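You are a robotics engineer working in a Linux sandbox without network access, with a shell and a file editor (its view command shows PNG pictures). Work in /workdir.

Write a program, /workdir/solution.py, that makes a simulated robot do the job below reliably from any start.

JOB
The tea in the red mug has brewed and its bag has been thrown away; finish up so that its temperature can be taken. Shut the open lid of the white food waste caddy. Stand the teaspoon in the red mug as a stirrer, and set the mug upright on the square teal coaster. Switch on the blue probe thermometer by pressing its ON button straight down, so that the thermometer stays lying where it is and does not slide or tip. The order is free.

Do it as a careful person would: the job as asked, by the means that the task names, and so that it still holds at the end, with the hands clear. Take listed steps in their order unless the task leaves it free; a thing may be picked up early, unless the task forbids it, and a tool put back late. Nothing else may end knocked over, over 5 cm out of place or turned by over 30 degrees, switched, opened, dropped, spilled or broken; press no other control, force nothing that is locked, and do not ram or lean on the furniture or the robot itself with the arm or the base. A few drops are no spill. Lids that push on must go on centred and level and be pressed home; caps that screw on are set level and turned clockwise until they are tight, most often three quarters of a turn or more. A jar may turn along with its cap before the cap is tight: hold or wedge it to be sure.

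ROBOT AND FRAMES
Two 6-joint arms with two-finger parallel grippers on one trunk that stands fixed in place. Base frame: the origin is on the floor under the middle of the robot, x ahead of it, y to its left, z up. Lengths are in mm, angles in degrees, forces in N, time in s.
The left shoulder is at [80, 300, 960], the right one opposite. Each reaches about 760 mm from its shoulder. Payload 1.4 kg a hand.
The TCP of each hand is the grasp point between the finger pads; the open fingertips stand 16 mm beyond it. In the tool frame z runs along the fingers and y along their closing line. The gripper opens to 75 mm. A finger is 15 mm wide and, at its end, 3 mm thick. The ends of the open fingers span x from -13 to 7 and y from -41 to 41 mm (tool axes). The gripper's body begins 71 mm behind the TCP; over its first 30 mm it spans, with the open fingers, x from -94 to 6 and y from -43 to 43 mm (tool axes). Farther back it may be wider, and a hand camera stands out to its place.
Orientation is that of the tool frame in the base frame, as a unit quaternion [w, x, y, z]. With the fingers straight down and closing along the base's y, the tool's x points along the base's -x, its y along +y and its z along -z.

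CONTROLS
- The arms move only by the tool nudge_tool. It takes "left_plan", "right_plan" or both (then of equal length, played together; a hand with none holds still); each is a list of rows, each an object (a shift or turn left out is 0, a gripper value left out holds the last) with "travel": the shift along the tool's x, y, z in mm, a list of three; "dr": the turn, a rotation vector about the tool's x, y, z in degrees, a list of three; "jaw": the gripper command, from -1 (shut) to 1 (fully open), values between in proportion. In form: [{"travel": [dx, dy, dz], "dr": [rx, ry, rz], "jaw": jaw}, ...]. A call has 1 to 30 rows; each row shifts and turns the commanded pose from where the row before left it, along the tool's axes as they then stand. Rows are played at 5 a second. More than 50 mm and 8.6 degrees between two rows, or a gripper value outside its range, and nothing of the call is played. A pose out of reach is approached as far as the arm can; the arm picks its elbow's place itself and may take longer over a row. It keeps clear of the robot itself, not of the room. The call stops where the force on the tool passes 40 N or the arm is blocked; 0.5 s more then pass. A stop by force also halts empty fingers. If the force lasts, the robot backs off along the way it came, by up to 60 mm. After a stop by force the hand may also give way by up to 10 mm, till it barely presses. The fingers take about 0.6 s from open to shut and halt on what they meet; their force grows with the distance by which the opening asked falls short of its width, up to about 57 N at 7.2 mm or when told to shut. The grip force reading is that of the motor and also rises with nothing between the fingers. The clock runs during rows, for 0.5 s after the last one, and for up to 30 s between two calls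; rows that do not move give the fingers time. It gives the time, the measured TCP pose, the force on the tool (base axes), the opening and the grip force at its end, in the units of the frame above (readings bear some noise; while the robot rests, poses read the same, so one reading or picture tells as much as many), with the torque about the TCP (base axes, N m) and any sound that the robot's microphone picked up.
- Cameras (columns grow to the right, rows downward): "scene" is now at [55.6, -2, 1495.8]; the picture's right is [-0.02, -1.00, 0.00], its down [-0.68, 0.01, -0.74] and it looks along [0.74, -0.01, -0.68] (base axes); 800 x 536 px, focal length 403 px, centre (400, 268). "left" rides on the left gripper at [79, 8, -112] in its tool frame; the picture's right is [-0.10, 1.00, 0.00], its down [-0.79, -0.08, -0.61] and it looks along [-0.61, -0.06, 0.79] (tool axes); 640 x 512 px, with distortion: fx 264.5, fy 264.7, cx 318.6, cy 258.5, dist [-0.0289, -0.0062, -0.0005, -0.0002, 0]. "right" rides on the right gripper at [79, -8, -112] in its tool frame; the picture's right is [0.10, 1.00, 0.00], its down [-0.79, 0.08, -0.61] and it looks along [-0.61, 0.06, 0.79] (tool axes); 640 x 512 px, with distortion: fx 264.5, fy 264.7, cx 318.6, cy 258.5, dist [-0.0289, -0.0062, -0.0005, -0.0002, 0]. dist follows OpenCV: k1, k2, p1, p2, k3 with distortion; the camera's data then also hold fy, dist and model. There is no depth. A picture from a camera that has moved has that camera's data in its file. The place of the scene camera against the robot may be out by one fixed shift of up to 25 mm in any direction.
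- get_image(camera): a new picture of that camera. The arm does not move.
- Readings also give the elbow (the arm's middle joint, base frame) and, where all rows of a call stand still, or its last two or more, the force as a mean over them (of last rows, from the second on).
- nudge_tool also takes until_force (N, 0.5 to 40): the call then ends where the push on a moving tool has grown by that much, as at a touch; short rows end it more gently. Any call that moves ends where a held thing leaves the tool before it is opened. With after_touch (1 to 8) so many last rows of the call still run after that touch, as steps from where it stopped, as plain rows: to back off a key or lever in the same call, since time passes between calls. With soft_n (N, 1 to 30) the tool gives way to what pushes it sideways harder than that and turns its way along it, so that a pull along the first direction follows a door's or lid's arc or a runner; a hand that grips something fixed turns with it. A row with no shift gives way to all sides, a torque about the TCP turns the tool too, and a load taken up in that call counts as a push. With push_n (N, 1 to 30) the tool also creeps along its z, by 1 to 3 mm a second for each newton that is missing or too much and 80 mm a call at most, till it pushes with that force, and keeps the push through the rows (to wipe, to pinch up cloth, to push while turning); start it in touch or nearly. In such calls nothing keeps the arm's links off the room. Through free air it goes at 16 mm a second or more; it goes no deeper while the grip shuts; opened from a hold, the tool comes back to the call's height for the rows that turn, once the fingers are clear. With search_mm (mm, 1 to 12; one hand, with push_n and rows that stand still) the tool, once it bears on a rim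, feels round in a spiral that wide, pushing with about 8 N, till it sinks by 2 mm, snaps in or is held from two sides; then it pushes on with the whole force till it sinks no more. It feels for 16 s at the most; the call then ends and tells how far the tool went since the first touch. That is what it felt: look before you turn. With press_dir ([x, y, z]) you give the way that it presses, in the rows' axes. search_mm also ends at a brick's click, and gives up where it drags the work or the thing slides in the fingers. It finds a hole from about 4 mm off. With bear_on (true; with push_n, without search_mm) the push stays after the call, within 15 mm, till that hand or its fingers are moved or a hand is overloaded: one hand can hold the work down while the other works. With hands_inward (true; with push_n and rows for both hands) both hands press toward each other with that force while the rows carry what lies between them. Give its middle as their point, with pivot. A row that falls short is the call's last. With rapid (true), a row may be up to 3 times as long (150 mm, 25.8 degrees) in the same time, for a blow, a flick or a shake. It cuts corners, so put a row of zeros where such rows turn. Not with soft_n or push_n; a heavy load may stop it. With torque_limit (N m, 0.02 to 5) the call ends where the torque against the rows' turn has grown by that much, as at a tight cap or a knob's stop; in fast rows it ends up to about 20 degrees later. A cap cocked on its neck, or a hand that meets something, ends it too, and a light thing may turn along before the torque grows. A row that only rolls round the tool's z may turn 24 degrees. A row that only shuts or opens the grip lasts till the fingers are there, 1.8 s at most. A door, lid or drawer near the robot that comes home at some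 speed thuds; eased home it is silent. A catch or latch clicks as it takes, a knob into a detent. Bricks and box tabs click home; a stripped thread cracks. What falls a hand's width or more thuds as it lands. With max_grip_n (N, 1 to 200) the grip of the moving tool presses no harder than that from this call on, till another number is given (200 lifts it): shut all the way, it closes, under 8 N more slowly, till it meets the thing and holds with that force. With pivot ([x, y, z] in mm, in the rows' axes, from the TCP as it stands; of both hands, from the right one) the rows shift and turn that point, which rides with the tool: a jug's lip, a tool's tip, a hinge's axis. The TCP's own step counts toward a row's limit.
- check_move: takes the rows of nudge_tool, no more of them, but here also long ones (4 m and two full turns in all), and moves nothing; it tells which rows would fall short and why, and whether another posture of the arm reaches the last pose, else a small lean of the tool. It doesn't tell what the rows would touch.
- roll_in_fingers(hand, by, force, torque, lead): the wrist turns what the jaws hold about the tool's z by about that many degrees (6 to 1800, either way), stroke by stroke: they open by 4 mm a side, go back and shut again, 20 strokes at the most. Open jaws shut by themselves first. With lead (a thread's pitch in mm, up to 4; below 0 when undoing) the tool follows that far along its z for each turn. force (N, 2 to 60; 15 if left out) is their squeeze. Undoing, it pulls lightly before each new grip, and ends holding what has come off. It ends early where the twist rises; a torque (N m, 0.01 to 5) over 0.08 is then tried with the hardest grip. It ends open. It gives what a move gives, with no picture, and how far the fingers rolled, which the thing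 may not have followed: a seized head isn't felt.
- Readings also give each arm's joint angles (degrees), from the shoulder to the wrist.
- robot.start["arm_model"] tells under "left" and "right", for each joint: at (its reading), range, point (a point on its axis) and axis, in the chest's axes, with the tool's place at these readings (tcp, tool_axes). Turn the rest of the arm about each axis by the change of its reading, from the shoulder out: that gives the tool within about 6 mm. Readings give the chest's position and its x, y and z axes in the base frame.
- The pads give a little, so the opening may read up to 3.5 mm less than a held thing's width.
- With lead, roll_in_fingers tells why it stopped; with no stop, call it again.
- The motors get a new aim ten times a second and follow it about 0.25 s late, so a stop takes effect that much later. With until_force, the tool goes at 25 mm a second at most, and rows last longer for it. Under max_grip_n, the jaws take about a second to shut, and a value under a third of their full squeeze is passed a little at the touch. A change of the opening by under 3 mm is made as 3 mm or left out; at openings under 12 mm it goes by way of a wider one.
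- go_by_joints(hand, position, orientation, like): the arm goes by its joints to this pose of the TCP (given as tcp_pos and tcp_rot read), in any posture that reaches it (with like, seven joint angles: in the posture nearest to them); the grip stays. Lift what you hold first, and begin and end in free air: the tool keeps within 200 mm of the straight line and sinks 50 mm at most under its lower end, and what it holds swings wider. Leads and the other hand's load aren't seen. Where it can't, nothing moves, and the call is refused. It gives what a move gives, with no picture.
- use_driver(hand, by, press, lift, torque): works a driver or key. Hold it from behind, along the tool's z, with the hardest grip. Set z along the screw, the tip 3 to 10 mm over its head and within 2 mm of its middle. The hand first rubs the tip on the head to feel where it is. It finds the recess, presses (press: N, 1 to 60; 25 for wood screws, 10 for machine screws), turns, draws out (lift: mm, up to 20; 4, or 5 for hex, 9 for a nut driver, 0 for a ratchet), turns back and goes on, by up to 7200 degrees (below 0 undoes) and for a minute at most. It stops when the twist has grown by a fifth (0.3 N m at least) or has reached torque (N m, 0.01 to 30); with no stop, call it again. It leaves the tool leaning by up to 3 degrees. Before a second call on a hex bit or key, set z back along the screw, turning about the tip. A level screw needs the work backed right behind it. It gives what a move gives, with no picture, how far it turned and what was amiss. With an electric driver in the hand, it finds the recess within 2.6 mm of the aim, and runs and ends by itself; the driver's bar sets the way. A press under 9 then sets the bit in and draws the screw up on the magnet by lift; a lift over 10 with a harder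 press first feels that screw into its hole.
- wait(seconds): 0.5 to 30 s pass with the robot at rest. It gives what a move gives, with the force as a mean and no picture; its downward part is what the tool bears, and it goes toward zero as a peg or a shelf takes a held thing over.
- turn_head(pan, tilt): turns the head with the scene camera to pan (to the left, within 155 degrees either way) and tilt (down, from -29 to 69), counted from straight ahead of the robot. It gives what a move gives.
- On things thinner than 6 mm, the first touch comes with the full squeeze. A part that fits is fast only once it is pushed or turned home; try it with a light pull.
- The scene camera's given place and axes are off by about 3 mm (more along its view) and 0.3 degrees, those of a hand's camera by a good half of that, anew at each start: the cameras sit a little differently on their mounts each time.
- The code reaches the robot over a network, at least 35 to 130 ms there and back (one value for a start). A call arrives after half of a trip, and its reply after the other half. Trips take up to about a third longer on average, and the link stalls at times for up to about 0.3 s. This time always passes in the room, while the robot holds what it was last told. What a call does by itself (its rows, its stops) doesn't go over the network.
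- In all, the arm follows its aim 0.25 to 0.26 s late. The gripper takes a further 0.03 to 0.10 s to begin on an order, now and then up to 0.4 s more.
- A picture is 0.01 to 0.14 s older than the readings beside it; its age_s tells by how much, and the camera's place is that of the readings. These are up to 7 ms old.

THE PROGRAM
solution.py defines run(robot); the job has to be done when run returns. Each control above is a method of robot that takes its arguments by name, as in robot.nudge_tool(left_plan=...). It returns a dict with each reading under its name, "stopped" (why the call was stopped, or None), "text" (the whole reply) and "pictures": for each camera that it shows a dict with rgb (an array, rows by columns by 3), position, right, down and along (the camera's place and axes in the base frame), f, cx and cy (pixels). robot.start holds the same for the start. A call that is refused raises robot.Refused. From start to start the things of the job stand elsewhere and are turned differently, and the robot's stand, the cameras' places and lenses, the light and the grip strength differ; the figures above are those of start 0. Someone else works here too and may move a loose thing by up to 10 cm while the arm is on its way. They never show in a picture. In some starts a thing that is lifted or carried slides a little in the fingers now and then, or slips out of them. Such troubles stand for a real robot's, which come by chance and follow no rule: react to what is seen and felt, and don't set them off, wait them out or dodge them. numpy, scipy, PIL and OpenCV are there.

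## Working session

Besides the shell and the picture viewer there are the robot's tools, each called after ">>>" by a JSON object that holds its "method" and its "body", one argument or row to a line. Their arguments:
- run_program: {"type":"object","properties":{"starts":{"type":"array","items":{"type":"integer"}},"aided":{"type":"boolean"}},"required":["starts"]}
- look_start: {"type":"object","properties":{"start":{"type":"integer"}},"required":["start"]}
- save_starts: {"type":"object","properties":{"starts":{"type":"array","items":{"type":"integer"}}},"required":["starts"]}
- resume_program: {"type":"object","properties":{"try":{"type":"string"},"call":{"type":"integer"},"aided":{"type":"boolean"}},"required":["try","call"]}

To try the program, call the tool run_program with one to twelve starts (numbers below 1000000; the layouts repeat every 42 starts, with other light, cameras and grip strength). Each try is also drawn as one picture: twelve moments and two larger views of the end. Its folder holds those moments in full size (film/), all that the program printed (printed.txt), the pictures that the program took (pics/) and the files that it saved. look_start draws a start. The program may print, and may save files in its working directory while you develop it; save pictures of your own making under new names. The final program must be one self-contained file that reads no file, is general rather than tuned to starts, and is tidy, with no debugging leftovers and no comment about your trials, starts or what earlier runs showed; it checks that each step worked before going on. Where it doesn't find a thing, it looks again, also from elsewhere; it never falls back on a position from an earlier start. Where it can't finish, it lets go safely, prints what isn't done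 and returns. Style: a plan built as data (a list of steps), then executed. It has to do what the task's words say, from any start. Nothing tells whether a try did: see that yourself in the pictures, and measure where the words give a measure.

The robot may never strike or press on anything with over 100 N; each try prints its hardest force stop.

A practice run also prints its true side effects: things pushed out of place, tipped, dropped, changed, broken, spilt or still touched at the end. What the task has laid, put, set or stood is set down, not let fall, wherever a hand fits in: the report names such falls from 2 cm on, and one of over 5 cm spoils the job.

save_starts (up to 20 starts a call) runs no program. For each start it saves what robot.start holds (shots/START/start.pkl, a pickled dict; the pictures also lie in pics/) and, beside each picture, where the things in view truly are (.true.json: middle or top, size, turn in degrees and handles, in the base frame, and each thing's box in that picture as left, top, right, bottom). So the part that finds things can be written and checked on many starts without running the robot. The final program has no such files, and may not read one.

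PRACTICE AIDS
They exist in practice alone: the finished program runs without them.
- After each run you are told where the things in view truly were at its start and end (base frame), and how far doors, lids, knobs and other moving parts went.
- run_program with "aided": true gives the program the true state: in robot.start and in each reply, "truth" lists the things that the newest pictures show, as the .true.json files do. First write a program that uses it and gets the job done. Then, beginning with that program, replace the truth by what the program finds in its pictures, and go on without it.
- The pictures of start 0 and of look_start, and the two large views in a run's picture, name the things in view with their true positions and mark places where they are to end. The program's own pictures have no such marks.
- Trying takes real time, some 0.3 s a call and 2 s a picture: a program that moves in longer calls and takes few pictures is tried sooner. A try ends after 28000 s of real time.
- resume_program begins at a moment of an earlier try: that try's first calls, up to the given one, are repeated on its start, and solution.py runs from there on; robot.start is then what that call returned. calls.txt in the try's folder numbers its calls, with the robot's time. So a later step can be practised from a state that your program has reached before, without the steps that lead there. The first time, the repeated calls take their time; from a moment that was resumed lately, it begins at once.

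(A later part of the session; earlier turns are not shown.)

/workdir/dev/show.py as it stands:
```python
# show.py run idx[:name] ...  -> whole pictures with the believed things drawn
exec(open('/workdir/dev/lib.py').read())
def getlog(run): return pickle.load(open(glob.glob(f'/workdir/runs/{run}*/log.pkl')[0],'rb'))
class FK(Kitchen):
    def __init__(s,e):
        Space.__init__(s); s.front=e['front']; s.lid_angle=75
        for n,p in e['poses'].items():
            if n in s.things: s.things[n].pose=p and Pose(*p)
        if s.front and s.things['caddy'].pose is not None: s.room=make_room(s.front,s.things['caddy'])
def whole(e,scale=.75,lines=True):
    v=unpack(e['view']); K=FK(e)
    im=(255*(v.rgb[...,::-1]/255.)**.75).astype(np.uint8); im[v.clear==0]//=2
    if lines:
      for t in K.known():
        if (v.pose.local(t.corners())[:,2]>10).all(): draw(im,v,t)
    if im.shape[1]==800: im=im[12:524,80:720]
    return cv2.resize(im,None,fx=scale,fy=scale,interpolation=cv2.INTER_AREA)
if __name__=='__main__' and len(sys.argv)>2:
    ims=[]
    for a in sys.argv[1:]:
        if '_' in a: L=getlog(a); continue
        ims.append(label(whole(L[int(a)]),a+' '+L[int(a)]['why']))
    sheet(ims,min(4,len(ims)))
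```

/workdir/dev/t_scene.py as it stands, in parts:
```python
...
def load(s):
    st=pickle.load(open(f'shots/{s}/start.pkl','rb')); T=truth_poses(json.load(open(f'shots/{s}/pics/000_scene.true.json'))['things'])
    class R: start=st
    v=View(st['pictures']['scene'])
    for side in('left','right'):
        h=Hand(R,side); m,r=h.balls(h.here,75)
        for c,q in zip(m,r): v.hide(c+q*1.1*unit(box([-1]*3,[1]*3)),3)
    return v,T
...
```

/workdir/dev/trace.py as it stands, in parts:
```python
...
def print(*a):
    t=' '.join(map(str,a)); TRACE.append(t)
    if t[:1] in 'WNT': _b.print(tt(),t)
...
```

>>> {"method": "run_program", "body": {
  "starts": [59,60,63,65,66,67,68,69,72,73,86,88],
  "aided": true
}}

```text
start 59: the program ran to its end; ended at 420 s after 188 calls; force stops 0; side effects: none; picture: runs/032_start59/film.png
truly, at the start (base frame, mm): caddy lid middle [708.0, 300.0, 1155.0], turned to 75.0 degrees (shut 0.0, open 75.0); probe thermometer button middle [568.0, -115.0, 918.0], slid to -0.0 (shut 0.0, open 3.0); teaspoon middle [391.0, 89.0, 905.0], turned -90.0 degrees; mug middle [523.0, 117.0, 946.0], turned 117.0 degrees; coaster middle [696.0, -163.0, 903.0], turned -83.0 degrees; probe thermometer middle [477.0, -119.0, 908.0], turned -178.0 degrees; food waste caddy middle [660.0, 300.0, 1008.0], turned -90.0 degrees; cleaning cloth middle [521.0, 615.0, 906.0], its own corners [[493.0, 742.0, 904.0], [458.0, 506.0, 904.0], [461.0, 505.0, 906.0], [495.0, 739.0, 906.0]], 56% lying open
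truly, at the end (base frame, mm): caddy lid middle [659.0, 300.0, 1145.0], turned to -0.0 degrees (shut 0.0, open 75.0); probe thermometer button middle [568.0, -115.0, 918.0], slid to -0.0 (shut 0.0, open 3.0); teaspoon middle [682.0, -163.0, 968.0], turned 10.0 degrees; mug middle [706.0, -146.0, 952.0], turned 53.0 degrees; coaster middle [695.0, -163.0, 903.0], turned -83.0 degrees; probe thermometer middle [477.0, -119.0, 908.0], turned -178.0 degrees; cleaning cloth middle [521.0, 615.0, 906.0], its own corners [[493.0, 742.0, 904.0], [458.0, 506.0, 904.0], [461.0, 505.0, 906.0], [495.0, 739.0, 906.0]], 56% lying open; food waste caddy middle [660.0, 300.0, 1008.0], turned -90.0 degrees
truly, parts that move: caddy lid turns from 0 (shut) to 75 (open) degrees: 75 at the start, -0 to 75 on the way, -0 at the end; probe thermometer button slides from 0 (shut) to 3 (open) mm: -0 at the start, -0 to 3 on the way, -0 at the end; end cupboard door turns from 0 (shut) to 105 (open) degrees: 0 at the start, 0 to 0 on the way, 0 at the end
 420 The job is done.

start 60: the program ran to its end; ended at 373 s after 187 calls; force stops 0; side effects: none; picture: runs/032_start60/film.png
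truly, at the start (base frame, mm): caddy lid middle [708.0, 200.0, 1155.0], turned to 75.0 degrees (shut 0.0, open 75.0); probe thermometer button middle [465.0, -165.0, 918.0], slid to -0.0 (shut 0.0, open 3.0); teaspoon middle [484.0, 45.0, 905.0], turned -47.0 degrees; mug middle [616.0, -34.0, 946.0], turned -180.0 degrees; coaster middle [638.0, -213.0, 903.0], turned 90.0 degrees; probe thermometer middle [498.0, -250.0, 908.0], turned -69.0 degrees; cleaning cloth middle [521.0, 515.0, 906.0], its own corners [[493.0, 642.0, 904.0], [458.0, 406.0, 904.0], [461.0, 405.0, 906.0], [495.0, 639.0, 906.0]], 56% lying open; food waste caddy middle [660.0, 200.0, 1008.0], turned -90.0 degrees; dishwasher door middle [430.0, 450.0, 520.0], turned to -0.0 degrees (shut 0.0, open 88.0); end cupboard door middle [409.0, -137.0, 511.0], turned to 0.0 degrees (shut 0.0, open 105.0)
truly, at the end (base frame, mm): caddy lid middle [659.0, 200.0, 1145.0], turned to -0.0 degrees (shut 0.0, open 75.0); probe thermometer button middle [465.0, -165.0, 918.0], slid to -0.0 (shut 0.0, open 3.0); teaspoon middle [652.0, -198.0, 971.0], turned -142.0 degrees; mug middle [621.0, -211.0, 952.0], turned 179.0 degrees; coaster middle [638.0, -213.0, 903.0], turned 90.0 degrees; probe thermometer middle [498.0, -250.0, 908.0], turned -69.0 degrees; cleaning cloth middle [521.0, 515.0, 906.0], its own corners [[493.0, 642.0, 904.0], [458.0, 406.0, 904.0], [461.0, 405.0, 906.0], [495.0, 639.0, 906.0]], 56% lying open
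truly, parts that move: caddy lid turns from 0 (shut) to 75 (open) degrees: 75 at the start, -0 to 75 on the way, -0 at the end; probe thermometer button slides from 0 (shut) to 3 (open) mm: -0 at the start, -0 to 3 on the way, -0 at the end; dishwasher door turns from 0 (shut) to 88 (open) degrees: -0 at the start, -0 to -0 on the way, -0 at the end; end cupboard door turns from 0 (shut) to 105 (open) degrees: 0 at the start, 0 to 0 on the way, 0 at the end
 207 While trying to stand the teaspoon in the mug: the spoon is not where it was
 343 While trying to switch on the thermometer: the fingertips do not come to rest over their spot
 373 The job is done.

start 63: the program ran to its end; ended at 500 s after 252 calls; force stops 0; side effects: none; picture: runs/032_start63/film.png
truly, at the start (base frame, mm): caddy lid middle [708.0, 200.0, 1155.0], turned to 75.0 degrees (shut 0.0, open 75.0); probe thermometer button middle [452.0, -140.0, 918.0], slid to -0.0 (shut 0.0, open 3.0); teaspoon middle [493.0, 74.0, 905.0], turned -17.0 degrees; mug middle [644.0, -60.0, 946.0], turned 8.0 degrees; coaster middle [617.0, -244.0, 903.0], turned -155.0 degrees; probe thermometer middle [476.0, -228.0, 908.0], turned -75.0 degrees; cleaning cloth middle [521.0, 515.0, 906.0], its own corners [[493.0, 642.0, 904.0], [458.0, 406.0, 904.0], [461.0, 405.0, 906.0], [495.0, 639.0, 906.0]], 56% lying open; food waste caddy middle [660.0, 200.0, 1008.0], turned -90.0 degrees; dishwasher door middle [430.0, 450.0, 520.0], turned to -0.0 degrees (shut 0.0, open 88.0); end cupboard door middle [409.0, -137.0, 511.0], turned to 0.0 degrees (shut 0.0, open 105.0)
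truly, at the end (base frame, mm): caddy lid middle [659.0, 200.0, 1145.0], turned to -0.0 degrees (shut 0.0, open 75.0); probe thermometer button middle [452.0, -140.0, 918.0], slid to -0.0 (shut 0.0, open 3.0); teaspoon middle [644.0, -234.0, 976.0], turned -162.0 degrees; mug middle [639.0, -243.0, 952.0], turned 0.0 degrees; coaster middle [617.0, -244.0, 903.0], turned -155.0 degrees; probe thermometer middle [476.0, -228.0, 908.0], turned -75.0 degrees; cleaning cloth middle [521.0, 515.0, 906.0], its own corners [[493.0, 642.0, 904.0], [458.0, 406.0, 904.0], [461.0, 405.0, 906.0], [495.0, 639.0, 906.0]], 56% lying open
truly, parts that move: caddy lid turns from 0 (shut) to 75 (open) degrees: 75 at the start, -0 to 75 on the way, -0 at the end; probe thermometer button slides from 0 (shut) to 3 (open) mm: -0 at the start, -0 to 3 on the way, -0 at the end; dishwasher door turns from 0 (shut) to 88 (open) degrees: -0 at the start, -0 to -0 on the way, -0 at the end; end cupboard door turns from 0 (shut) to 105 (open) degrees: 0 at the start, 0 to 0 on the way, 0 at the end
 225 While trying to stand the teaspoon in the mug: the left arm was stopped (stopped in row 19 (left hand): the held thing left the tool; the commanded pose is now the measured one)
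 359 While trying to stand the teaspoon in the mug: the right arm was stopped (stopped in row 6 (right hand): the held thing left the tool; the commanded pose is now the measured one)
 500 The job is done.

start 65: the program ran to its end; ended at 365 s after 164 calls; force stops 0; side effects: none; picture: runs/032_start65/film.png
truly, at the start (base frame, mm): caddy lid middle [708.0, 250.0, 1155.0], turned to 75.0 degrees (shut 0.0, open 75.0); probe thermometer button middle [412.0, -237.0, 918.0], slid to -0.0 (shut 0.0, open 3.0); teaspoon middle [452.0, -11.0, 905.0], turned 150.0 degrees; mug middle [595.0, 15.0, 946.0], turned 93.0 degrees; coaster middle [663.0, -300.0, 903.0], turned -157.0 degrees; probe thermometer middle [476.0, -173.0, 908.0], turned 45.0 degrees; cleaning cloth middle [521.0, 565.0, 906.0], its own corners [[493.0, 692.0, 904.0], [458.0, 456.0, 904.0], [461.0, 455.0, 906.0], [495.0, 689.0, 906.0]], 56% lying open; food waste caddy middle [660.0, 250.0, 1008.0], turned -90.0 degrees; end cupboard door middle [409.0, -87.0, 511.0], turned to 0.0 degrees (shut 0.0, open 105.0); dishwasher door middle [430.0, 500.0, 520.0], turned to -0.0 degrees (shut 0.0, open 88.0)
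truly, at the end (base frame, mm): caddy lid middle [660.0, 250.0, 1145.0], turned to -0.0 degrees (shut 0.0, open 75.0); probe thermometer button middle [412.0, -237.0, 918.0], slid to -0.0 (shut 0.0, open 3.0); teaspoon middle [679.0, -292.0, 970.0], turned 179.0 degrees; mug middle [677.0, -285.0, 952.0], turned 38.0 degrees; coaster middle [663.0, -300.0, 903.0], turned -157.0 degrees; probe thermometer middle [476.0, -173.0, 908.0], turned 45.0 degrees; cleaning cloth middle [521.0, 565.0, 906.0], its own corners [[493.0, 692.0, 904.0], [458.0, 456.0, 904.0], [461.0, 455.0, 906.0], [495.0, 689.0, 906.0]], 56% lying open; food waste caddy middle [660.0, 250.0, 1008.0], turned -90.0 degrees
truly, parts that move: caddy lid turns from 0 (shut) to 75 (open) degrees: 75 at the start, -0 to 75 on the way, -0 at the end; probe thermometer button slides from 0 (shut) to 3 (open) mm: -0 at the start, -0 to 3 on the way, -0 at the end; end cupboard door turns from 0 (shut) to 105 (open) degrees: 0 at the start, 0 to 0 on the way, 0 at the end; dishwasher door turns from 0 (shut) to 88 (open) degrees: -0 at the start, -0 to -0 on the way, -0 at the end
 365 The job is done.

start 66: the program ran to its end; ended at 294 s after 135 calls; force stops 0; side effects: none; picture: runs/032_start66/film.png
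truly, at the start (base frame, mm): caddy lid middle [708.0, 200.0, 1155.0], turned to 75.0 degrees (shut 0.0, open 75.0); probe thermometer button middle [449.0, -222.0, 918.0], slid to -0.0 (shut 0.0, open 3.0); teaspoon middle [403.0, -83.0, 905.0], turned 77.0 degrees; mug middle [523.0, -18.0, 946.0], turned -152.0 degrees; coaster middle [617.0, -234.0, 903.0], turned -150.0 degrees; probe thermometer middle [427.0, -311.0, 908.0], turned -104.0 degrees; cleaning cloth middle [521.0, 515.0, 906.0], its own corners [[493.0, 642.0, 904.0], [458.0, 406.0, 904.0], [461.0, 405.0, 906.0], [495.0, 639.0, 906.0]], 56% lying open; food waste caddy middle [660.0, 200.0, 1008.0], turned -90.0 degrees; dishwasher door middle [430.0, 450.0, 520.0], turned to -0.0 degrees (shut 0.0, open 88.0); end cupboard door middle [409.0, -137.0, 511.0], turned to 0.0 degrees (shut 0.0, open 105.0)
truly, at the end (base frame, mm): caddy lid middle [659.0, 200.0, 1145.0], turned to -0.0 degrees (shut 0.0, open 75.0); probe thermometer button middle [448.0, -222.0, 918.0], slid to -0.0 (shut 0.0, open 3.0); teaspoon middle [617.0, -251.0, 972.0], turned 69.0 degrees; mug middle [603.0, -226.0, 952.0], turned 161.0 degrees; coaster middle [617.0, -234.0, 903.0], turned -150.0 degrees; probe thermometer middle [427.0, -311.0, 908.0], turned -104.0 degrees; cleaning cloth middle [521.0, 515.0, 906.0], its own corners [[493.0, 642.0, 904.0], [458.0, 406.0, 904.0], [461.0, 405.0, 906.0], [495.0, 639.0, 906.0]], 56% lying open
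truly, parts that move: caddy lid turns from 0 (shut) to 75 (open) degrees: 75 at the start, -0 to 75 on the way, -0 at the end; probe thermometer button slides from 0 (shut) to 3 (open) mm: -0 at the start, -0 to 3 on the way, -0 at the end; dishwasher door turns from 0 (shut) to 88 (open) degrees: -0 at the start, -0 to -0 on the way, -0 at the end; end cupboard door turns from 0 (shut) to 105 (open) degrees: 0 at the start, 0 to 0 on the way, 0 at the end
 294 The job is done.

start 67: the program ran to its end; ended at 331 s after 160 calls; force stops 0; side effects: none; picture: runs/032_start67/film.png
truly, at the start (base frame, mm): caddy lid middle [708.0, 200.0, 1155.0], turned to 75.0 degrees (shut 0.0, open 75.0); probe thermometer button middle [584.0, -232.0, 918.0], slid to -0.0 (shut 0.0, open 3.0); teaspoon middle [419.0, 27.0, 905.0], turned -99.0 degrees; mug middle [657.0, -38.0, 946.0], turned -44.0 degrees; coaster middle [691.0, -319.0, 903.0], turned 29.0 degrees; probe thermometer middle [500.0, -197.0, 908.0], turned 158.0 degrees; cleaning cloth middle [521.0, 515.0, 906.0], its own corners [[493.0, 642.0, 904.0], [458.0, 406.0, 904.0], [461.0, 405.0, 906.0], [495.0, 639.0, 906.0]], 56% lying open; food waste caddy middle [660.0, 200.0, 1008.0], turned -90.0 degrees; dishwasher door middle [430.0, 450.0, 520.0], turned to -0.0 degrees (shut 0.0, open 88.0); end cupboard door middle [409.0, -137.0, 511.0], turned to 0.0 degrees (shut 0.0, open 105.0)
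truly, at the end (base frame, mm): caddy lid middle [659.0, 200.0, 1145.0], turned to -0.0 degrees (shut 0.0, open 75.0); probe thermometer button middle [585.0, -232.0, 918.0], slid to -0.0 (shut 0.0, open 3.0); teaspoon middle [713.0, -318.0, 972.0], turned 179.0 degrees; mug middle [699.0, -336.0, 952.0], turned -78.0 degrees; coaster middle [691.0, -319.0, 903.0], turned 29.0 degrees; probe thermometer middle [500.0, -197.0, 908.0], turned 158.0 degrees; cleaning cloth middle [521.0, 515.0, 906.0], its own corners [[493.0, 642.0, 904.0], [458.0, 406.0, 904.0], [461.0, 405.0, 906.0], [495.0, 639.0, 906.0]], 56% lying open
truly, parts that move: caddy lid turns from 0 (shut) to 75 (open) degrees: 75 at the start, -0 to 75 on the way, -0 at the end; probe thermometer button slides from 0 (shut) to 3 (open) mm: -0 at the start, -0 to 3 on the way, -0 at the end; dishwasher door turns from 0 (shut) to 88 (open) degrees: -0 at the start, -0 to -0 on the way, -0 at the end; end cupboard door turns from 0 (shut) to 105 (open) degrees: 0 at the start, 0 to 0 on the way, 0 at the end
 331 The job is done.

start 68: the program ran to its end; ended at 345 s after 165 calls; force stops 0; side effects: none; picture: runs/032_start68/film.png
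truly, at the start (base frame, mm): caddy lid middle [708.0, 150.0, 1155.0], turned to 75.0 degrees (shut 0.0, open 75.0); probe thermometer button middle [536.0, -246.0, 918.0], slid to -0.0 (shut 0.0, open 3.0); teaspoon middle [431.0, 3.0, 905.0], turned 89.0 degrees; mug middle [559.0, -85.0, 946.0], turned 66.0 degrees; coaster middle [716.0, -281.0, 903.0], turned -63.0 degrees; probe thermometer middle [510.0, -334.0, 908.0], turned -107.0 degrees; cleaning cloth middle [521.0, 465.0, 906.0], its own corners [[493.0, 592.0, 904.0], [458.0, 356.0, 904.0], [461.0, 355.0, 906.0], [495.0, 589.0, 906.0]], 56% lying open; food waste caddy middle [660.0, 150.0, 1008.0], turned -90.0 degrees; end cupboard door middle [409.0, -187.0, 511.0], turned to 0.0 degrees (shut 0.0, open 105.0); dishwasher door middle [430.0, 400.0, 520.0], turned to -0.0 degrees (shut 0.0, open 88.0)
truly, at the end (base frame, mm): caddy lid middle [659.0, 150.0, 1145.0], turned to -0.0 degrees (shut 0.0, open 75.0); probe thermometer button middle [536.0, -246.0, 918.0], slid to -0.0 (shut 0.0, open 3.0); teaspoon middle [706.0, -283.0, 968.0], turned 11.0 degrees; mug middle [737.0, -275.0, 952.0], turned 18.0 degrees; coaster middle [716.0, -281.0, 903.0], turned -63.0 degrees; probe thermometer middle [510.0, -334.0, 908.0], turned -107.0 degrees; cleaning cloth middle [521.0, 465.0, 906.0], its own corners [[493.0, 592.0, 904.0], [458.0, 356.0, 904.0], [461.0, 355.0, 906.0], [495.0, 589.0, 906.0]], 56% lying open
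truly, parts that move: caddy lid turns from 0 (shut) to 75 (open) degrees: 75 at the start, -0 to 75 on the way, -0 at the end; probe thermometer button slides from 0 (shut) to 3 (open) mm: -0 at the start, -0 to 3 on the way, -0 at the end; end cupboard door turns from 0 (shut) to 105 (open) degrees: 0 at the start, 0 to 0 on the way, 0 at the end; dishwasher door turns from 0 (shut) to 88 (open) degrees: -0 at the start, -0 to -0 on the way, -0 at the end
 345 The job is done.

start 69: the program ran to its end; ended at 363 s after 163 calls; force stops 0; side effects: none; picture: runs/032_start69/film.png
truly, at the start (base frame, mm): caddy lid middle [708.0, 250.0, 1155.0], turned to 75.0 degrees (shut 0.0, open 75.0); probe thermometer button middle [452.0, -73.0, 918.0], slid to -0.0 (shut 0.0, open 3.0); teaspoon middle [498.0, 143.0, 905.0], turned -1.0 degrees; mug middle [610.0, 47.0, 946.0], turned -89.0 degrees; coaster middle [594.0, -135.0, 903.0], turned 86.0 degrees; probe thermometer middle [442.0, -164.0, 908.0], turned -96.0 degrees; cleaning cloth middle [521.0, 565.0, 906.0], its own corners [[493.0, 692.0, 904.0], [458.0, 456.0, 904.0], [461.0, 455.0, 906.0], [495.0, 689.0, 906.0]], 56% lying open; food waste caddy middle [660.0, 250.0, 1008.0], turned -90.0 degrees; end cupboard door middle [409.0, -87.0, 511.0], turned to 0.0 degrees (shut 0.0, open 105.0); dishwasher door middle [430.0, 500.0, 520.0], turned to -0.0 degrees (shut 0.0, open 88.0)
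truly, at the end (base frame, mm): caddy lid middle [660.0, 250.0, 1145.0], turned to -0.0 degrees (shut 0.0, open 75.0); probe thermometer button middle [452.0, -73.0, 918.0], slid to -0.0 (shut 0.0, open 3.0); teaspoon middle [585.0, -118.0, 971.0], turned -59.0 degrees; mug middle [594.0, -151.0, 952.0], turned -95.0 degrees; coaster middle [594.0, -135.0, 903.0], turned 86.0 degrees; probe thermometer middle [442.0, -164.0, 908.0], turned -96.0 degrees; cleaning cloth middle [521.0, 565.0, 906.0], its own corners [[493.0, 692.0, 904.0], [458.0, 456.0, 904.0], [461.0, 455.0, 906.0], [495.0, 689.0, 906.0]], 56% lying open
truly, parts that move: caddy lid turns from 0 (shut) to 75 (open) degrees: 75 at the start, -0 to 75 on the way, -0 at the end; probe thermometer button slides from 0 (shut) to 3 (open) mm: -0 at the start, -0 to 3 on the way, -0 at the end; end cupboard door turns from 0 (shut) to 105 (open) degrees: 0 at the start, 0 to 0 on the way, 0 at the end; dishwasher door turns from 0 (shut) to 88 (open) degrees: -0 at the start, -0 to -0 on the way, -0 at the end
 363 The job is done.

start 72: the program ran to its end; ended at 366 s after 163 calls; force stops 0; side effects: none; picture: runs/032_start72/film.png
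truly, at the start (base frame, mm): caddy lid middle [708.0, 300.0, 1155.0], turned to 75.0 degrees (shut 0.0, open 75.0); probe thermometer button middle [383.0, -156.0, 918.0], slid to -0.0 (shut 0.0, open 3.0); teaspoon middle [436.0, 8.0, 905.0], turned 29.0 degrees; mug middle [592.0, -53.0, 946.0], turned 45.0 degrees; coaster middle [695.0, -242.0, 903.0], turned 9.0 degrees; probe thermometer middle [472.0, -177.0, 908.0], turned -13.0 degrees; food waste caddy middle [660.0, 300.0, 1008.0], turned -90.0 degrees; cleaning cloth middle [521.0, 615.0, 906.0], its own corners [[493.0, 742.0, 904.0], [458.0, 506.0, 904.0], [461.0, 505.0, 906.0], [495.0, 739.0, 906.0]], 56% lying open
truly, at the end (base frame, mm): caddy lid middle [660.0, 300.0, 1145.0], turned to -0.0 degrees (shut 0.0, open 75.0); probe thermometer button middle [383.0, -156.0, 918.0], slid to -0.0 (shut 0.0, open 3.0); teaspoon middle [712.0, -235.0, 971.0], turned -170.0 degrees; mug middle [714.0, -243.0, 952.0], turned -10.0 degrees; coaster middle [695.0, -242.0, 903.0], turned 9.0 degrees; probe thermometer middle [472.0, -177.0, 908.0], turned -13.0 degrees; cleaning cloth middle [521.0, 615.0, 906.0], its own corners [[493.0, 742.0, 904.0], [458.0, 506.0, 904.0], [461.0, 505.0, 906.0], [495.0, 739.0, 906.0]], 56% lying open; food waste caddy middle [660.0, 300.0, 1008.0], turned -90.0 degrees
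truly, parts that move: caddy lid turns from 0 (shut) to 75 (open) degrees: 75 at the start, -0 to 75 on the way, -0 at the end; probe thermometer button slides from 0 (shut) to 3 (open) mm: -0 at the start, -0 to 3 on the way, -0 at the end; end cupboard door turns from 0 (shut) to 105 (open) degrees: 0 at the start, 0 to 0 on the way, 0 at the end
 366 The job is done.

start 73: the program ran to its end; ended at 432 s after 214 calls; force stops 0; side effects: none; picture: runs/032_start73/film.png
truly, at the start (base frame, mm): caddy lid middle [708.0, 200.0, 1155.0], turned to 75.0 degrees (shut 0.0, open 75.0); probe thermometer button middle [467.0, -283.0, 918.0], slid to -0.0 (shut 0.0, open 3.0); teaspoon middle [509.0, 60.0, 905.0], turned -52.0 degrees; mug middle [662.0, 27.0, 946.0], turned -12.0 degrees; coaster middle [696.0, -293.0, 903.0], turned -112.0 degrees; probe thermometer middle [495.0, -196.0, 908.0], turned 72.0 degrees; cleaning cloth middle [521.0, 515.0, 906.0], its own corners [[493.0, 642.0, 904.0], [458.0, 406.0, 904.0], [461.0, 405.0, 906.0], [495.0, 639.0, 906.0]], 56% lying open; food waste caddy middle [660.0, 200.0, 1008.0], turned -90.0 degrees; dishwasher door middle [430.0, 450.0, 520.0], turned to -0.0 degrees (shut 0.0, open 88.0); end cupboard door middle [409.0, -137.0, 511.0], turned to 0.0 degrees (shut 0.0, open 105.0)
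truly, at the end (base frame, mm): caddy lid middle [659.0, 200.0, 1145.0], turned to -0.0 degrees (shut 0.0, open 75.0); probe thermometer button middle [467.0, -283.0, 918.0], slid to -0.0 (shut 0.0, open 3.0); teaspoon middle [723.0, -293.0, 973.0], turned 178.0 degrees; mug middle [707.0, -310.0, 952.0], turned -77.0 degrees; coaster middle [696.0, -293.0, 903.0], turned -112.0 degrees; probe thermometer middle [495.0, -196.0, 908.0], turned 72.0 degrees; cleaning cloth middle [521.0, 515.0, 906.0], its own corners [[493.0, 642.0, 904.0], [458.0, 406.0, 904.0], [461.0, 405.0, 906.0], [495.0, 639.0, 906.0]], 56% lying open
truly, parts that move: caddy lid turns from 0 (shut) to 75 (open) degrees: 75 at the start, -0 to 75 on the way, -0 at the end; probe thermometer button slides from 0 (shut) to 3 (open) mm: -0 at the start, -0 to 3 on the way, -0 at the end; dishwasher door turns from 0 (shut) to 88 (open) degrees: -0 at the start, -0 to -0 on the way, -0 at the end; end cupboard door turns from 0 (shut) to 105 (open) degrees: 0 at the start, 0 to 0 on the way, 0 at the end
 298 While trying to stand the teaspoon in the mug: the left arm was stopped (stopped in row 14 (left hand): the held thing left the tool; the commanded pose is now the measured one)
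 432 The job is done.

start 86: the program ran to its end; ended at 695 s after 298 calls; force stops 0; side effects: none; picture: runs/032_start86/film.png
truly, at the start (base frame, mm): caddy lid middle [758.0, 150.0, 1155.0], turned to 75.0 degrees (shut 0.0, open 75.0); probe thermometer button middle [505.0, -184.0, 918.0], slid to -0.0 (shut 0.0, open 3.0); teaspoon middle [526.0, 79.0, 905.0], turned 162.0 degrees; mug middle [534.0, -42.0, 946.0], turned 46.0 degrees; coaster middle [723.0, -271.0, 903.0], turned -129.0 degrees; probe thermometer middle [483.0, -273.0, 908.0], turned -104.0 degrees; cleaning cloth middle [571.0, 465.0, 906.0], its own corners [[543.0, 592.0, 904.0], [508.0, 356.0, 904.0], [511.0, 355.0, 906.0], [545.0, 589.0, 906.0]], 56% lying open; dishwasher door middle [480.0, 400.0, 520.0], turned to -0.0 degrees (shut 0.0, open 88.0); end cupboard door middle [459.0, -187.0, 511.0], turned to 0.0 degrees (shut 0.0, open 105.0); food waste caddy middle [710.0, 150.0, 1008.0], turned -90.0 degrees
truly, at the end (base frame, mm): caddy lid middle [710.0, 149.0, 1145.0], turned to -0.0 degrees (shut 0.0, open 75.0); probe thermometer button middle [505.0, -184.0, 918.0], slid to -0.0 (shut 0.0, open 3.0); teaspoon middle [496.0, -56.0, 905.0], turned 96.0 degrees; mug middle [733.0, -267.0, 952.0], turned -3.0 degrees; coaster middle [715.0, -269.0, 903.0], turned -128.0 degrees; probe thermometer middle [483.0, -273.0, 908.0], turned -104.0 degrees; cleaning cloth middle [571.0, 465.0, 906.0], its own corners [[543.0, 592.0, 904.0], [508.0, 356.0, 904.0], [511.0, 355.0, 906.0], [545.0, 589.0, 906.0]], 56% lying open
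truly, parts that move: caddy lid turns from 0 (shut) to 75 (open) degrees: 75 at the start, -0 to 75 on the way, -0 at the end; probe thermometer button slides from 0 (shut) to 3 (open) mm: -0 at the start, -0 to 3 on the way, -0 at the end; dishwasher door turns from 0 (shut) to 88 (open) degrees: -0 at the start, -0 to -0 on the way, -0 at the end; end cupboard door turns from 0 (shut) to 105 (open) degrees: 0 at the start, 0 to 0 on the way, 0 at the end
 253 While trying to stand the teaspoon in the mug: the spoon is not where it was
 311 While trying to stand the teaspoon in the mug: the mug is not where it was
 327 While trying to stand the teaspoon in the mug: the mug is not where it was
 342 While trying to stand the teaspoon in the mug: the mug is not where it was
 358 While trying to stand the teaspoon in the mug: the mug is not where it was
 450 While trying to set the mug on the coaster: the mug is not where it was
 523 While trying to set the mug on the coaster: cannot get a close view of the mug
 539 While trying to set the mug on the coaster: the mug is not where it was
 559 While trying to set the mug on the coaster: the mug is not where it was
 579 While trying to set the mug on the coaster: the mug is not where it was
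 637 While trying to stand the teaspoon in the mug: the mug is not where it was
 654 While trying to stand the teaspoon in the mug: the mug is not where it was
 672 While trying to stand the teaspoon in the mug: the mug is not where it was
 689 While trying to stand the teaspoon in the mug: the mug is not where it was
 694 Not done: set the mug on the coaster; stand the teaspoon in the mug

start 88: the program ran to its end; ended at 521 s after 243 calls; force stops 0; side effects: none; picture: runs/032_start88/film.png
truly, at the start (base frame, mm): caddy lid middle [708.0, 200.0, 1155.0], turned to 75.0 degrees (shut 0.0, open 75.0); probe thermometer button middle [448.0, -229.0, 918.0], slid to -0.0 (shut 0.0, open 3.0); teaspoon middle [433.0, -21.0, 905.0], turned -150.0 degrees; mug middle [684.0, 20.0, 946.0], turned 161.0 degrees; coaster middle [636.0, -284.0, 903.0], turned 78.0 degrees; probe thermometer middle [481.0, -314.0, 908.0], turned -68.0 degrees; cleaning cloth middle [521.0, 515.0, 906.0], its own corners [[493.0, 642.0, 904.0], [458.0, 406.0, 904.0], [461.0, 405.0, 906.0], [495.0, 639.0, 906.0]], 56% lying open; food waste caddy middle [660.0, 200.0, 1008.0], turned -90.0 degrees; dishwasher door middle [430.0, 450.0, 520.0], turned to -0.0 degrees (shut 0.0, open 88.0); end cupboard door middle [409.0, -137.0, 511.0], turned to 0.0 degrees (shut 0.0, open 105.0)
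truly, at the end (base frame, mm): caddy lid middle [658.0, 202.0, 1145.0], turned to -0.0 degrees (shut 0.0, open 75.0); probe thermometer button middle [448.0, -229.0, 918.0], slid to -0.0 (shut 0.0, open 3.0); teaspoon middle [653.0, -274.0, 972.0], turned -161.0 degrees; mug middle [635.0, -264.0, 952.0], turned 100.0 degrees; coaster middle [636.0, -284.0, 903.0], turned 78.0 degrees; probe thermometer middle [482.0, -314.0, 908.0], turned -68.0 degrees; cleaning cloth middle [521.0, 515.0, 906.0], its own corners [[493.0, 642.0, 904.0], [458.0, 406.0, 904.0], [461.0, 405.0, 906.0], [495.0, 639.0, 906.0]], 56% lying open
truly, parts that move: caddy lid turns from 0 (shut) to 75 (open) degrees: 75 at the start, -0 to 75 on the way, -0 at the end; probe thermometer button slides from 0 (shut) to 3 (open) mm: -0 at the start, -0 to 3 on the way, -0 at the end; dishwasher door turns from 0 (shut) to 88 (open) degrees: -0 at the start, -0 to -0 on the way, -0 at the end; end cupboard door turns from 0 (shut) to 105 (open) degrees: 0 at the start, 0 to 0 on the way, 0 at the end
 321 While trying to stand the teaspoon in the mug: the spoon is not where it was
 401 While trying to stand the teaspoon in the mug: the right arm was stopped (stopped in row 7 (right hand): the held thing left the tool; the commanded pose is now the measured one)
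 435 While trying to stand the teaspoon in the mug: the right arm was stopped (stopped in row 7 (right hand): the held thing left the tool; the commanded pose is now the measured one)
 521 The job is done.
```

```bash
cd /workdir && cut -c1-170 runs/032_start86/trace.txt | sed -n '1p;9,62p'
```

```text
  31 align [-7.4  6.8  1.8] [array([ 0.3,  3.9, -3.2]), array([ 0.7, -6.1, -3.7])] [array([ 2.9, -0.9,  1.6]), array([1.9, 0.9, 0.2])]
 130   #20 inspect coaster r sup 1.00 dz 2 moved 2 err [7, -1, 0] yaw -0 tilt 0/0
 134   #21 inspect mug r sup 0.79 dz 1 moved 2 err [6, 0, 0] yaw 0 tilt 0/0
 134   handle err [6, 0, 0] yaw 2 tilt 0/0
 134 MOVE mug right at [  2. -34.  83.] p58 open 32 lifts True -> [ 730. -272.  906.] yaw -8 p58 final True e79/28
 142   #22 track mug r sup 0.87 dz 1 moved 1 err [5, -1, 0] yaw 2 tilt 0/0
 156   #23 hold w 9.0 sup 0.94 shift [ 3. -1.  2.] turn [-2. -1. -1.] z 919 err [6, 0, 4] yaw 1 tilt 3/1
 164   #24 hold w 9.0 sup 0.93 shift [1. 1. 0.] turn [ 1. -0.  0.] z 931 err [9, -5, 4] yaw 1 tilt 1/1
 188   #27 inspect mug r sup 0.87 dz -0 moved 2 err [7, -2, 0] yaw 50 tilt 0/0
 188   #27 mug_is_on_coaster coaster S sup 0.99 dz -4 moved 2 err [3, -2, 0] yaw -0 tilt 0/0
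 200   #29 inspect spoon l sup 0.90 dz 0 moved 0 err [4, 0, 0] yaw 1 tilt 0/0
 200 MOVE spoon left at [-4. -0. 15.] p40 open 30 lifts True -> [498. -66. 900.] yaw 98 p40 final False e74/38
 209   #30 track spoon l sup 0.79 dz 1 moved 2 err [3, -2, 0] yaw -0 tilt 0/0
 222   #31 hold w 8.6 sup 0.66 shift [-4. -1.  0.] turn [-3.  3.  0.] z 927 err [7, 1, 3] yaw 2 tilt 4/9
 227   #32 hold w 8.6 sup 0.68 shift [ 3. -0.  2.] turn [-1.  3. -0.] z 928 err [4, -3, 8] yaw 1 tilt 3/7
 249   #35 inspect spoon r sup 0.95 dz -2 moved 2 err [4, -2, 0] yaw 1 tilt 0/0
 249 MOVE spoon right at [-44.  -0.  16.] p10 open 30 lifts True -> [ 738. -272.  979.] yaw -117 p80 final True e46/66
While trying to stand the teaspoon in the mug: the spoon is not where it was
 267   #38 inspect spoon r sup 0.95 dz 1 moved 1 err [3, -2, 0] yaw 1 tilt 0/0
 267 MOVE spoon right at [-44.  -0.  16.] p10 open 30 lifts True -> [ 738. -272.  979.] yaw -117 p80 final True e46/66
 271   #39 track spoon r sup 0.77 dz -12 moved 7 err [4, 5, 0] yaw -2 tilt 0/0
 288   #40 hold w 11.0 sup 0.87 shift [-7. -0. -2.] turn [-1. -0.  1.] z 927 err [2, -4, 10] yaw 0 tilt 1/1
 294   #41 hold w 11.4 sup 0.87 shift [ 0. -0. -1.] turn [-0. -2. -0.] z 1086 err [9, -7, 80] yaw 47 tilt 88/90
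 294   #42 glance mug S sup 0.81 dz 6 moved 38 err [28, -14, 23] yaw 131 tilt 0/25
While trying to stand the teaspoon in the mug: the mug is not where it was
 323   #44 inspect spoon r sup 0.95 dz 11 moved 3 err [4, -3, 0] yaw 0 tilt 0/0
 323 MOVE spoon right at [-46.   0.  16.] p20 open 30 lifts True -> [ 768. -299.  978.] yaw -0 p86 final True e50/66
While trying to stand the teaspoon in the mug: the mug is not where it was
 338   #47 inspect spoon r sup 0.94 dz 1 moved 1 err [4, -3, 0] yaw 0 tilt 0/0
 338 MOVE spoon right at [-44.  -0.  16.] p10 open 30 lifts True -> [ 771. -299.  979.] yaw -0 p88 final True e45/64
While trying to stand the teaspoon in the mug: the mug is not where it was
 354   #50 inspect spoon r sup 0.95 dz -0 moved 0 err [4, -2, 0] yaw 0 tilt 0/0
 354 MOVE spoon right at [-44.  -0.  16.] p10 open 30 lifts True -> [ 771. -299.  979.] yaw -0 p88 final True e45/64
While trying to stand the teaspoon in the mug: the mug is not where it was
 368   #53 inspect thermometer r sup 0.96 dz -5 moved 2 err [5, -2, 0] yaw -0 tilt 0/0
 368 EASIEST ['thermometer', 'worktop'] right p11
 372   #54 track thermometer r sup 0.98 dz 0 moved 1 err [5, -1, 0] yaw -0 tilt 0/0
 378   heard click
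 378    at -3.0 [ 0.1 -1.2  0.5] 1.8 err [5, -1, 0] yaw -0 tilt 0/0
 380    at -6.0 [-0.2 -0.7 -1.4] 3.0 err [5, -1, 0] yaw -0 tilt 0/0
 383 PRESSED right p11 -6.0
 392   #56 inspect caddy l sup 0.91 dz -7 moved 13 err [13, -6, 0] yaw 2 tilt 0/0
 392   lid 1.5 sup 0.76 true -0.0
 416   #60 inspect mug r sup 0.77 dz 14 moved 12 err [21, -24, 17] yaw 157 tilt 0/25
 416   #60 mug_is_on_coaster coaster S sup 0.94 dz -13 moved 5 err [-4, 9, 0] yaw -0 tilt 0/0
 437   #63 inspect mug r sup 0.74 dz -3 moved 18 err [34, -12, 17] yaw 143 tilt 0/25
 437   handle err [34, -12, 17] yaw 142 tilt 0/25
 437 MOVE mug right at [-2. 32. 91.] p66 open 36 lifts False -> [ 600. -200.  900.] yaw 119 p66 final False e28/81
While trying to set the mug on the coaster: the mug is not where it was
 463   #66 inspect coaster r sup 1.00 dz -9 moved 16 err [7, -2, 0] yaw -0 tilt 0/0
 478   #69 inspect mug r sup 0.71 dz -0 moved 23 err [11, -9, 23] yaw -2 tilt 0/25
 478   #69 mug_is_on_coaster coaster S sup 0.87 dz 0 moved 4 err [6, -6, 0] yaw -0 tilt 0/0
 496   #71 glance mug S sup 0.80 dz 6 moved 20 err [38, -17, 17] yaw 131 tilt 0/25
While trying to set the mug on the coaster: cannot get a close view of the mug
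 530   #77 inspect mug r sup 0.58 dz -2 moved 20 err [50, -2, 17] yaw 156 tilt 0/25
```

```bash
cd /workdir && python dev/odd.py 032_start5 032_start6 032_start7 032_start88 | cut -c1-160 | grep -v "^While"; grep -c thud runs/032*/trace.txt | cut -d: -f2 | tr '\n' ' '
```

```text
== 032_start59 mRp58 sLp0 sLp30 sRp20 | 117 | right p20 -6.0 | 420 END 54 cpu 63 real 1111
  64   #13 inspect caddy r sup 0.86 dz 1 moved 13 err [1, 16, 0] yaw 2 tilt 0/0
 110   #16 inspect caddy r sup 0.86 dz -2 moved 3 err [2, 18, 0] yaw 2 tilt 0/0
 161   #22 track mug r sup 0.93 dz 6 moved 11 err [2, 11, 0] yaw -1 tilt 0/0
 399   #52 track thermometer r sup 0.98 dz 1 moved 13 err [-2, 11, 0] yaw 1 tilt 0/0
 410    at -3.0 [-0.6  0.9  2.6] 3.0 err [-1, 11, 0] yaw 1 tilt 0/0
 411    at -6.0 [-0.7  0.5  1.9] 3.0 err [-1, 11, 0] yaw 1 tilt 0/0
== 032_start60 mRp58 sLp40 sRp23 sRp20 | 68 | right p8 -6.0 | 373 END 53 cpu 65 real 946
  58   lid 74.7 sup 0.54 true 75.0
 214   #31 glance spoon S sup 0.92 dz -5 moved 74 err [3, -4, 0] yaw 0 tilt 0/0
 251   #34 hold w 7.1 sup 0.73 shift [-1.  2. -3.] turn [ 1. -5. -3.] z 927 err [5, -8, 0] yaw -3 tilt 5/12
 259   #35 hold w 7.1 sup 0.79 shift [-2.  1.  1.] turn [ 1.  4. -2.] z 927 err [0, -10, 6] yaw -5 tilt 4/13
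== 032_start63 mRp50 sLp10 sLp0 sLp30 sRp35 sLp40 sRp20 | 99 | right p8 -6.0 | 500 END 68 cpu 72 real 1213
  56   lid 75.4 sup 0.61 true 75.0
 303   #42 hold w 9.9 sup 0.77 shift [6. 0. 5.] turn [ 2. -8.  1.] z 934 err [4, 12, 7] yaw 1 tilt 8/1
 306   #43 hold w 9.9 sup 0.81 shift [-11.  -1.  -5.] turn [-2.  8. -1.] z 926 err [4, -1, 11] yaw 0 tilt 8/9
 368   #49 glance spoon S sup 0.98 dz 0 moved 22 err [5, 2, 0] yaw 0 tilt 0/0
== 032_start65 mRp58 sRp30 sRp20 | 0 54 | right p8 -6.0 | 365 END 48 cpu 64 real 918
== 032_start66 mRp50 sRp30 | 0 2 0.47 0 0.93 | right p8 -6.0 | 294 END 43 cpu 56 real 768
  60   #13 inspect caddy r sup 0.82 dz 2 moved 8 err [0, 11, 0] yaw 3 tilt 0/0
  60   lid 75.8 sup 0.54 true 75.0
 105   #16 inspect caddy r sup 0.78 dz -3 moved 4 err [2, 14, 0] yaw 4 tilt 0/0
 260   #38 inspect mug l sup 0.79 dz 1 moved 14 err [2, -11, 0] yaw -2 tilt 0/0
== 032_start67 mRp58 sLp40 sRp20 | 27 178 | right p17 -6.0 | 331 END 48 cpu 57 real 853
== 032_start68 mRp58 mRp58 sRp28 | 169 | right p8 -6.0 | 345 END 49 cpu 60 real 922
 104   #16 inspect caddy r sup 0.81 dz -2 moved 5 err [8, 13, 0] yaw 3 tilt 0/0
== 032_start69 mRp58 sLp20 sLp10 | 36 7 0.69 | right p8 -9.0 | 363 END 49 cpu 57 real 971
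  61   lid 74.4 sup 0.65 true 75.0
== 032_start72 mRp58 sRp23 sRp20 | 58 | right p8 -6.0 | 366 END 48 cpu 68 real 996
 117   #16 inspect caddy r sup 0.86 dz -0 moved 1 err [2, 11, 0] yaw 2 tilt 0/0
 179   #24 hold w 8.1 sup 0.93 shift [8. 8. 2.] turn [ 5. -6.  2.] z 919 err [1, 9, 8] yaw -1 tilt 8/4
== 032_start73 mLp58 mRp58 sLp40 sRp10 sRp10 | 133 | right p8 -6.0 | 432 END 59 cpu 69 real 1097
 307   #40 glance spoon S sup 0.92 dz 1 moved 25 err [4, -1, 0] yaw 0 tilt 0/0
== 032_start88 mLp66drag mRp50 sRp16 sRp20 sRp20 sRp20 sRp20 | 94 | right p8 -6.0 | 521 END 65 cpu 88 real 1319
  62   lid 74.0 sup 0.49 true 75.0
 208   #26 hold w 7.8 sup 0.73 shift [-0. -0. -0.] turn [-1. -0. -4.] z 906 err [9, -4, 12] yaw -18 tilt 2/8
 272   #32 hold w 8.8 sup 0.89 shift [ -3. -10.   2.] turn [-8.  3. -4.] z 920 err [5, 5, 10] yaw -2 tilt 9/6
 328   #40 glance spoon S sup 0.82 dz 7 moved 59 err [5, 0, 0] yaw -0 tilt 0/0
1 0 1 0 1 1 1 1 0 1 0 1 
```

```bash
cd /workdir && python dev/show.py 032_start86 27 36 40 41 42 43 60 63; ls runs/032_start86/film; grep -n "" runs/032_start86/calls.txt | awk '$0 ~ /./' | sed -n '1,3p'; python - <<'E'
import pickle
L=pickle.load(open('/workdir/runs/032_start86/log.pkl','rb'))
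for i in range(24,46): print(i,L[i]['why'],round(L[i]['t']),[round(x) for x in L[i]['T']['mug']],[round(x) for x in L[i]['T']['coaster']])
E
```

```text
00_0s.png
01_35s.png
02_85s.png
03_142s.png
04_208s.png
05_294s.png
06_383s.png
07_431s.png
08_472s.png
09_545s.png
10_617s.png
11_695s.png
1:1 1.9 s nudge_tool
2:2 4.1 s nudge_tool
3:3 4.2 s get_image
24 check_hold 164 [724, -267, -8, 927, 1] [723, -271, -129, 900, 0]
25 make_move 164 [724, -267, -8, 927, 1] [723, -271, -129, 900, 0]
26 views 182 [724, -270, -9, 906, 0] [723, -271, -129, 900, 0]
27 inspect 188 [724, -270, -9, 906, 0] [723, -271, -129, 900, 0]
28 views 194 [724, -270, -9, 906, 0] [723, -271, -129, 900, 0]
29 inspect 200 [724, -270, -9, 906, 0] [723, -271, -129, 900, 0]
30 track 209 [724, -270, -9, 906, 0] [723, -271, -129, 900, 0]
31 check_hold 222 [724, -270, -9, 906, 0] [723, -271, -129, 900, 0]
32 check_hold 227 [724, -270, -9, 906, 0] [723, -271, -129, 900, 0]
33 make_move 227 [724, -270, -9, 906, 0] [723, -271, -129, 900, 0]
34 views 243 [724, -270, -9, 906, 0] [723, -271, -129, 900, 0]
35 inspect 249 [724, -270, -9, 906, 0] [723, -271, -129, 900, 0]
36 track 253 [724, -270, -9, 906, 0] [723, -271, -129, 900, 0]
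37 views 261 [724, -270, -9, 906, 0] [723, -271, -129, 900, 0]
38 inspect 267 [724, -270, -9, 906, 0] [723, -271, -129, 900, 0]
39 track 271 [724, -270, -9, 906, 0] [723, -271, -129, 900, 0]
40 check_hold 288 [724, -270, -9, 906, 0] [723, -271, -129, 900, 0]
41 check_hold 294 [739, -285, -6, 883, 25] [723, -271, -129, 900, 0]
42 make_move 294 [740, -285, -6, 883, 25] [723, -271, -129, 900, 0]
43 views 316 [740, -285, -6, 883, 25] [723, -271, -129, 900, 0]
44 inspect 323 [740, -285, -6, 883, 25] [723, -271, -129, 900, 0]
45 track 327 [740, -285, -6, 883, 25] [723, -271, -129, 900, 0]
```

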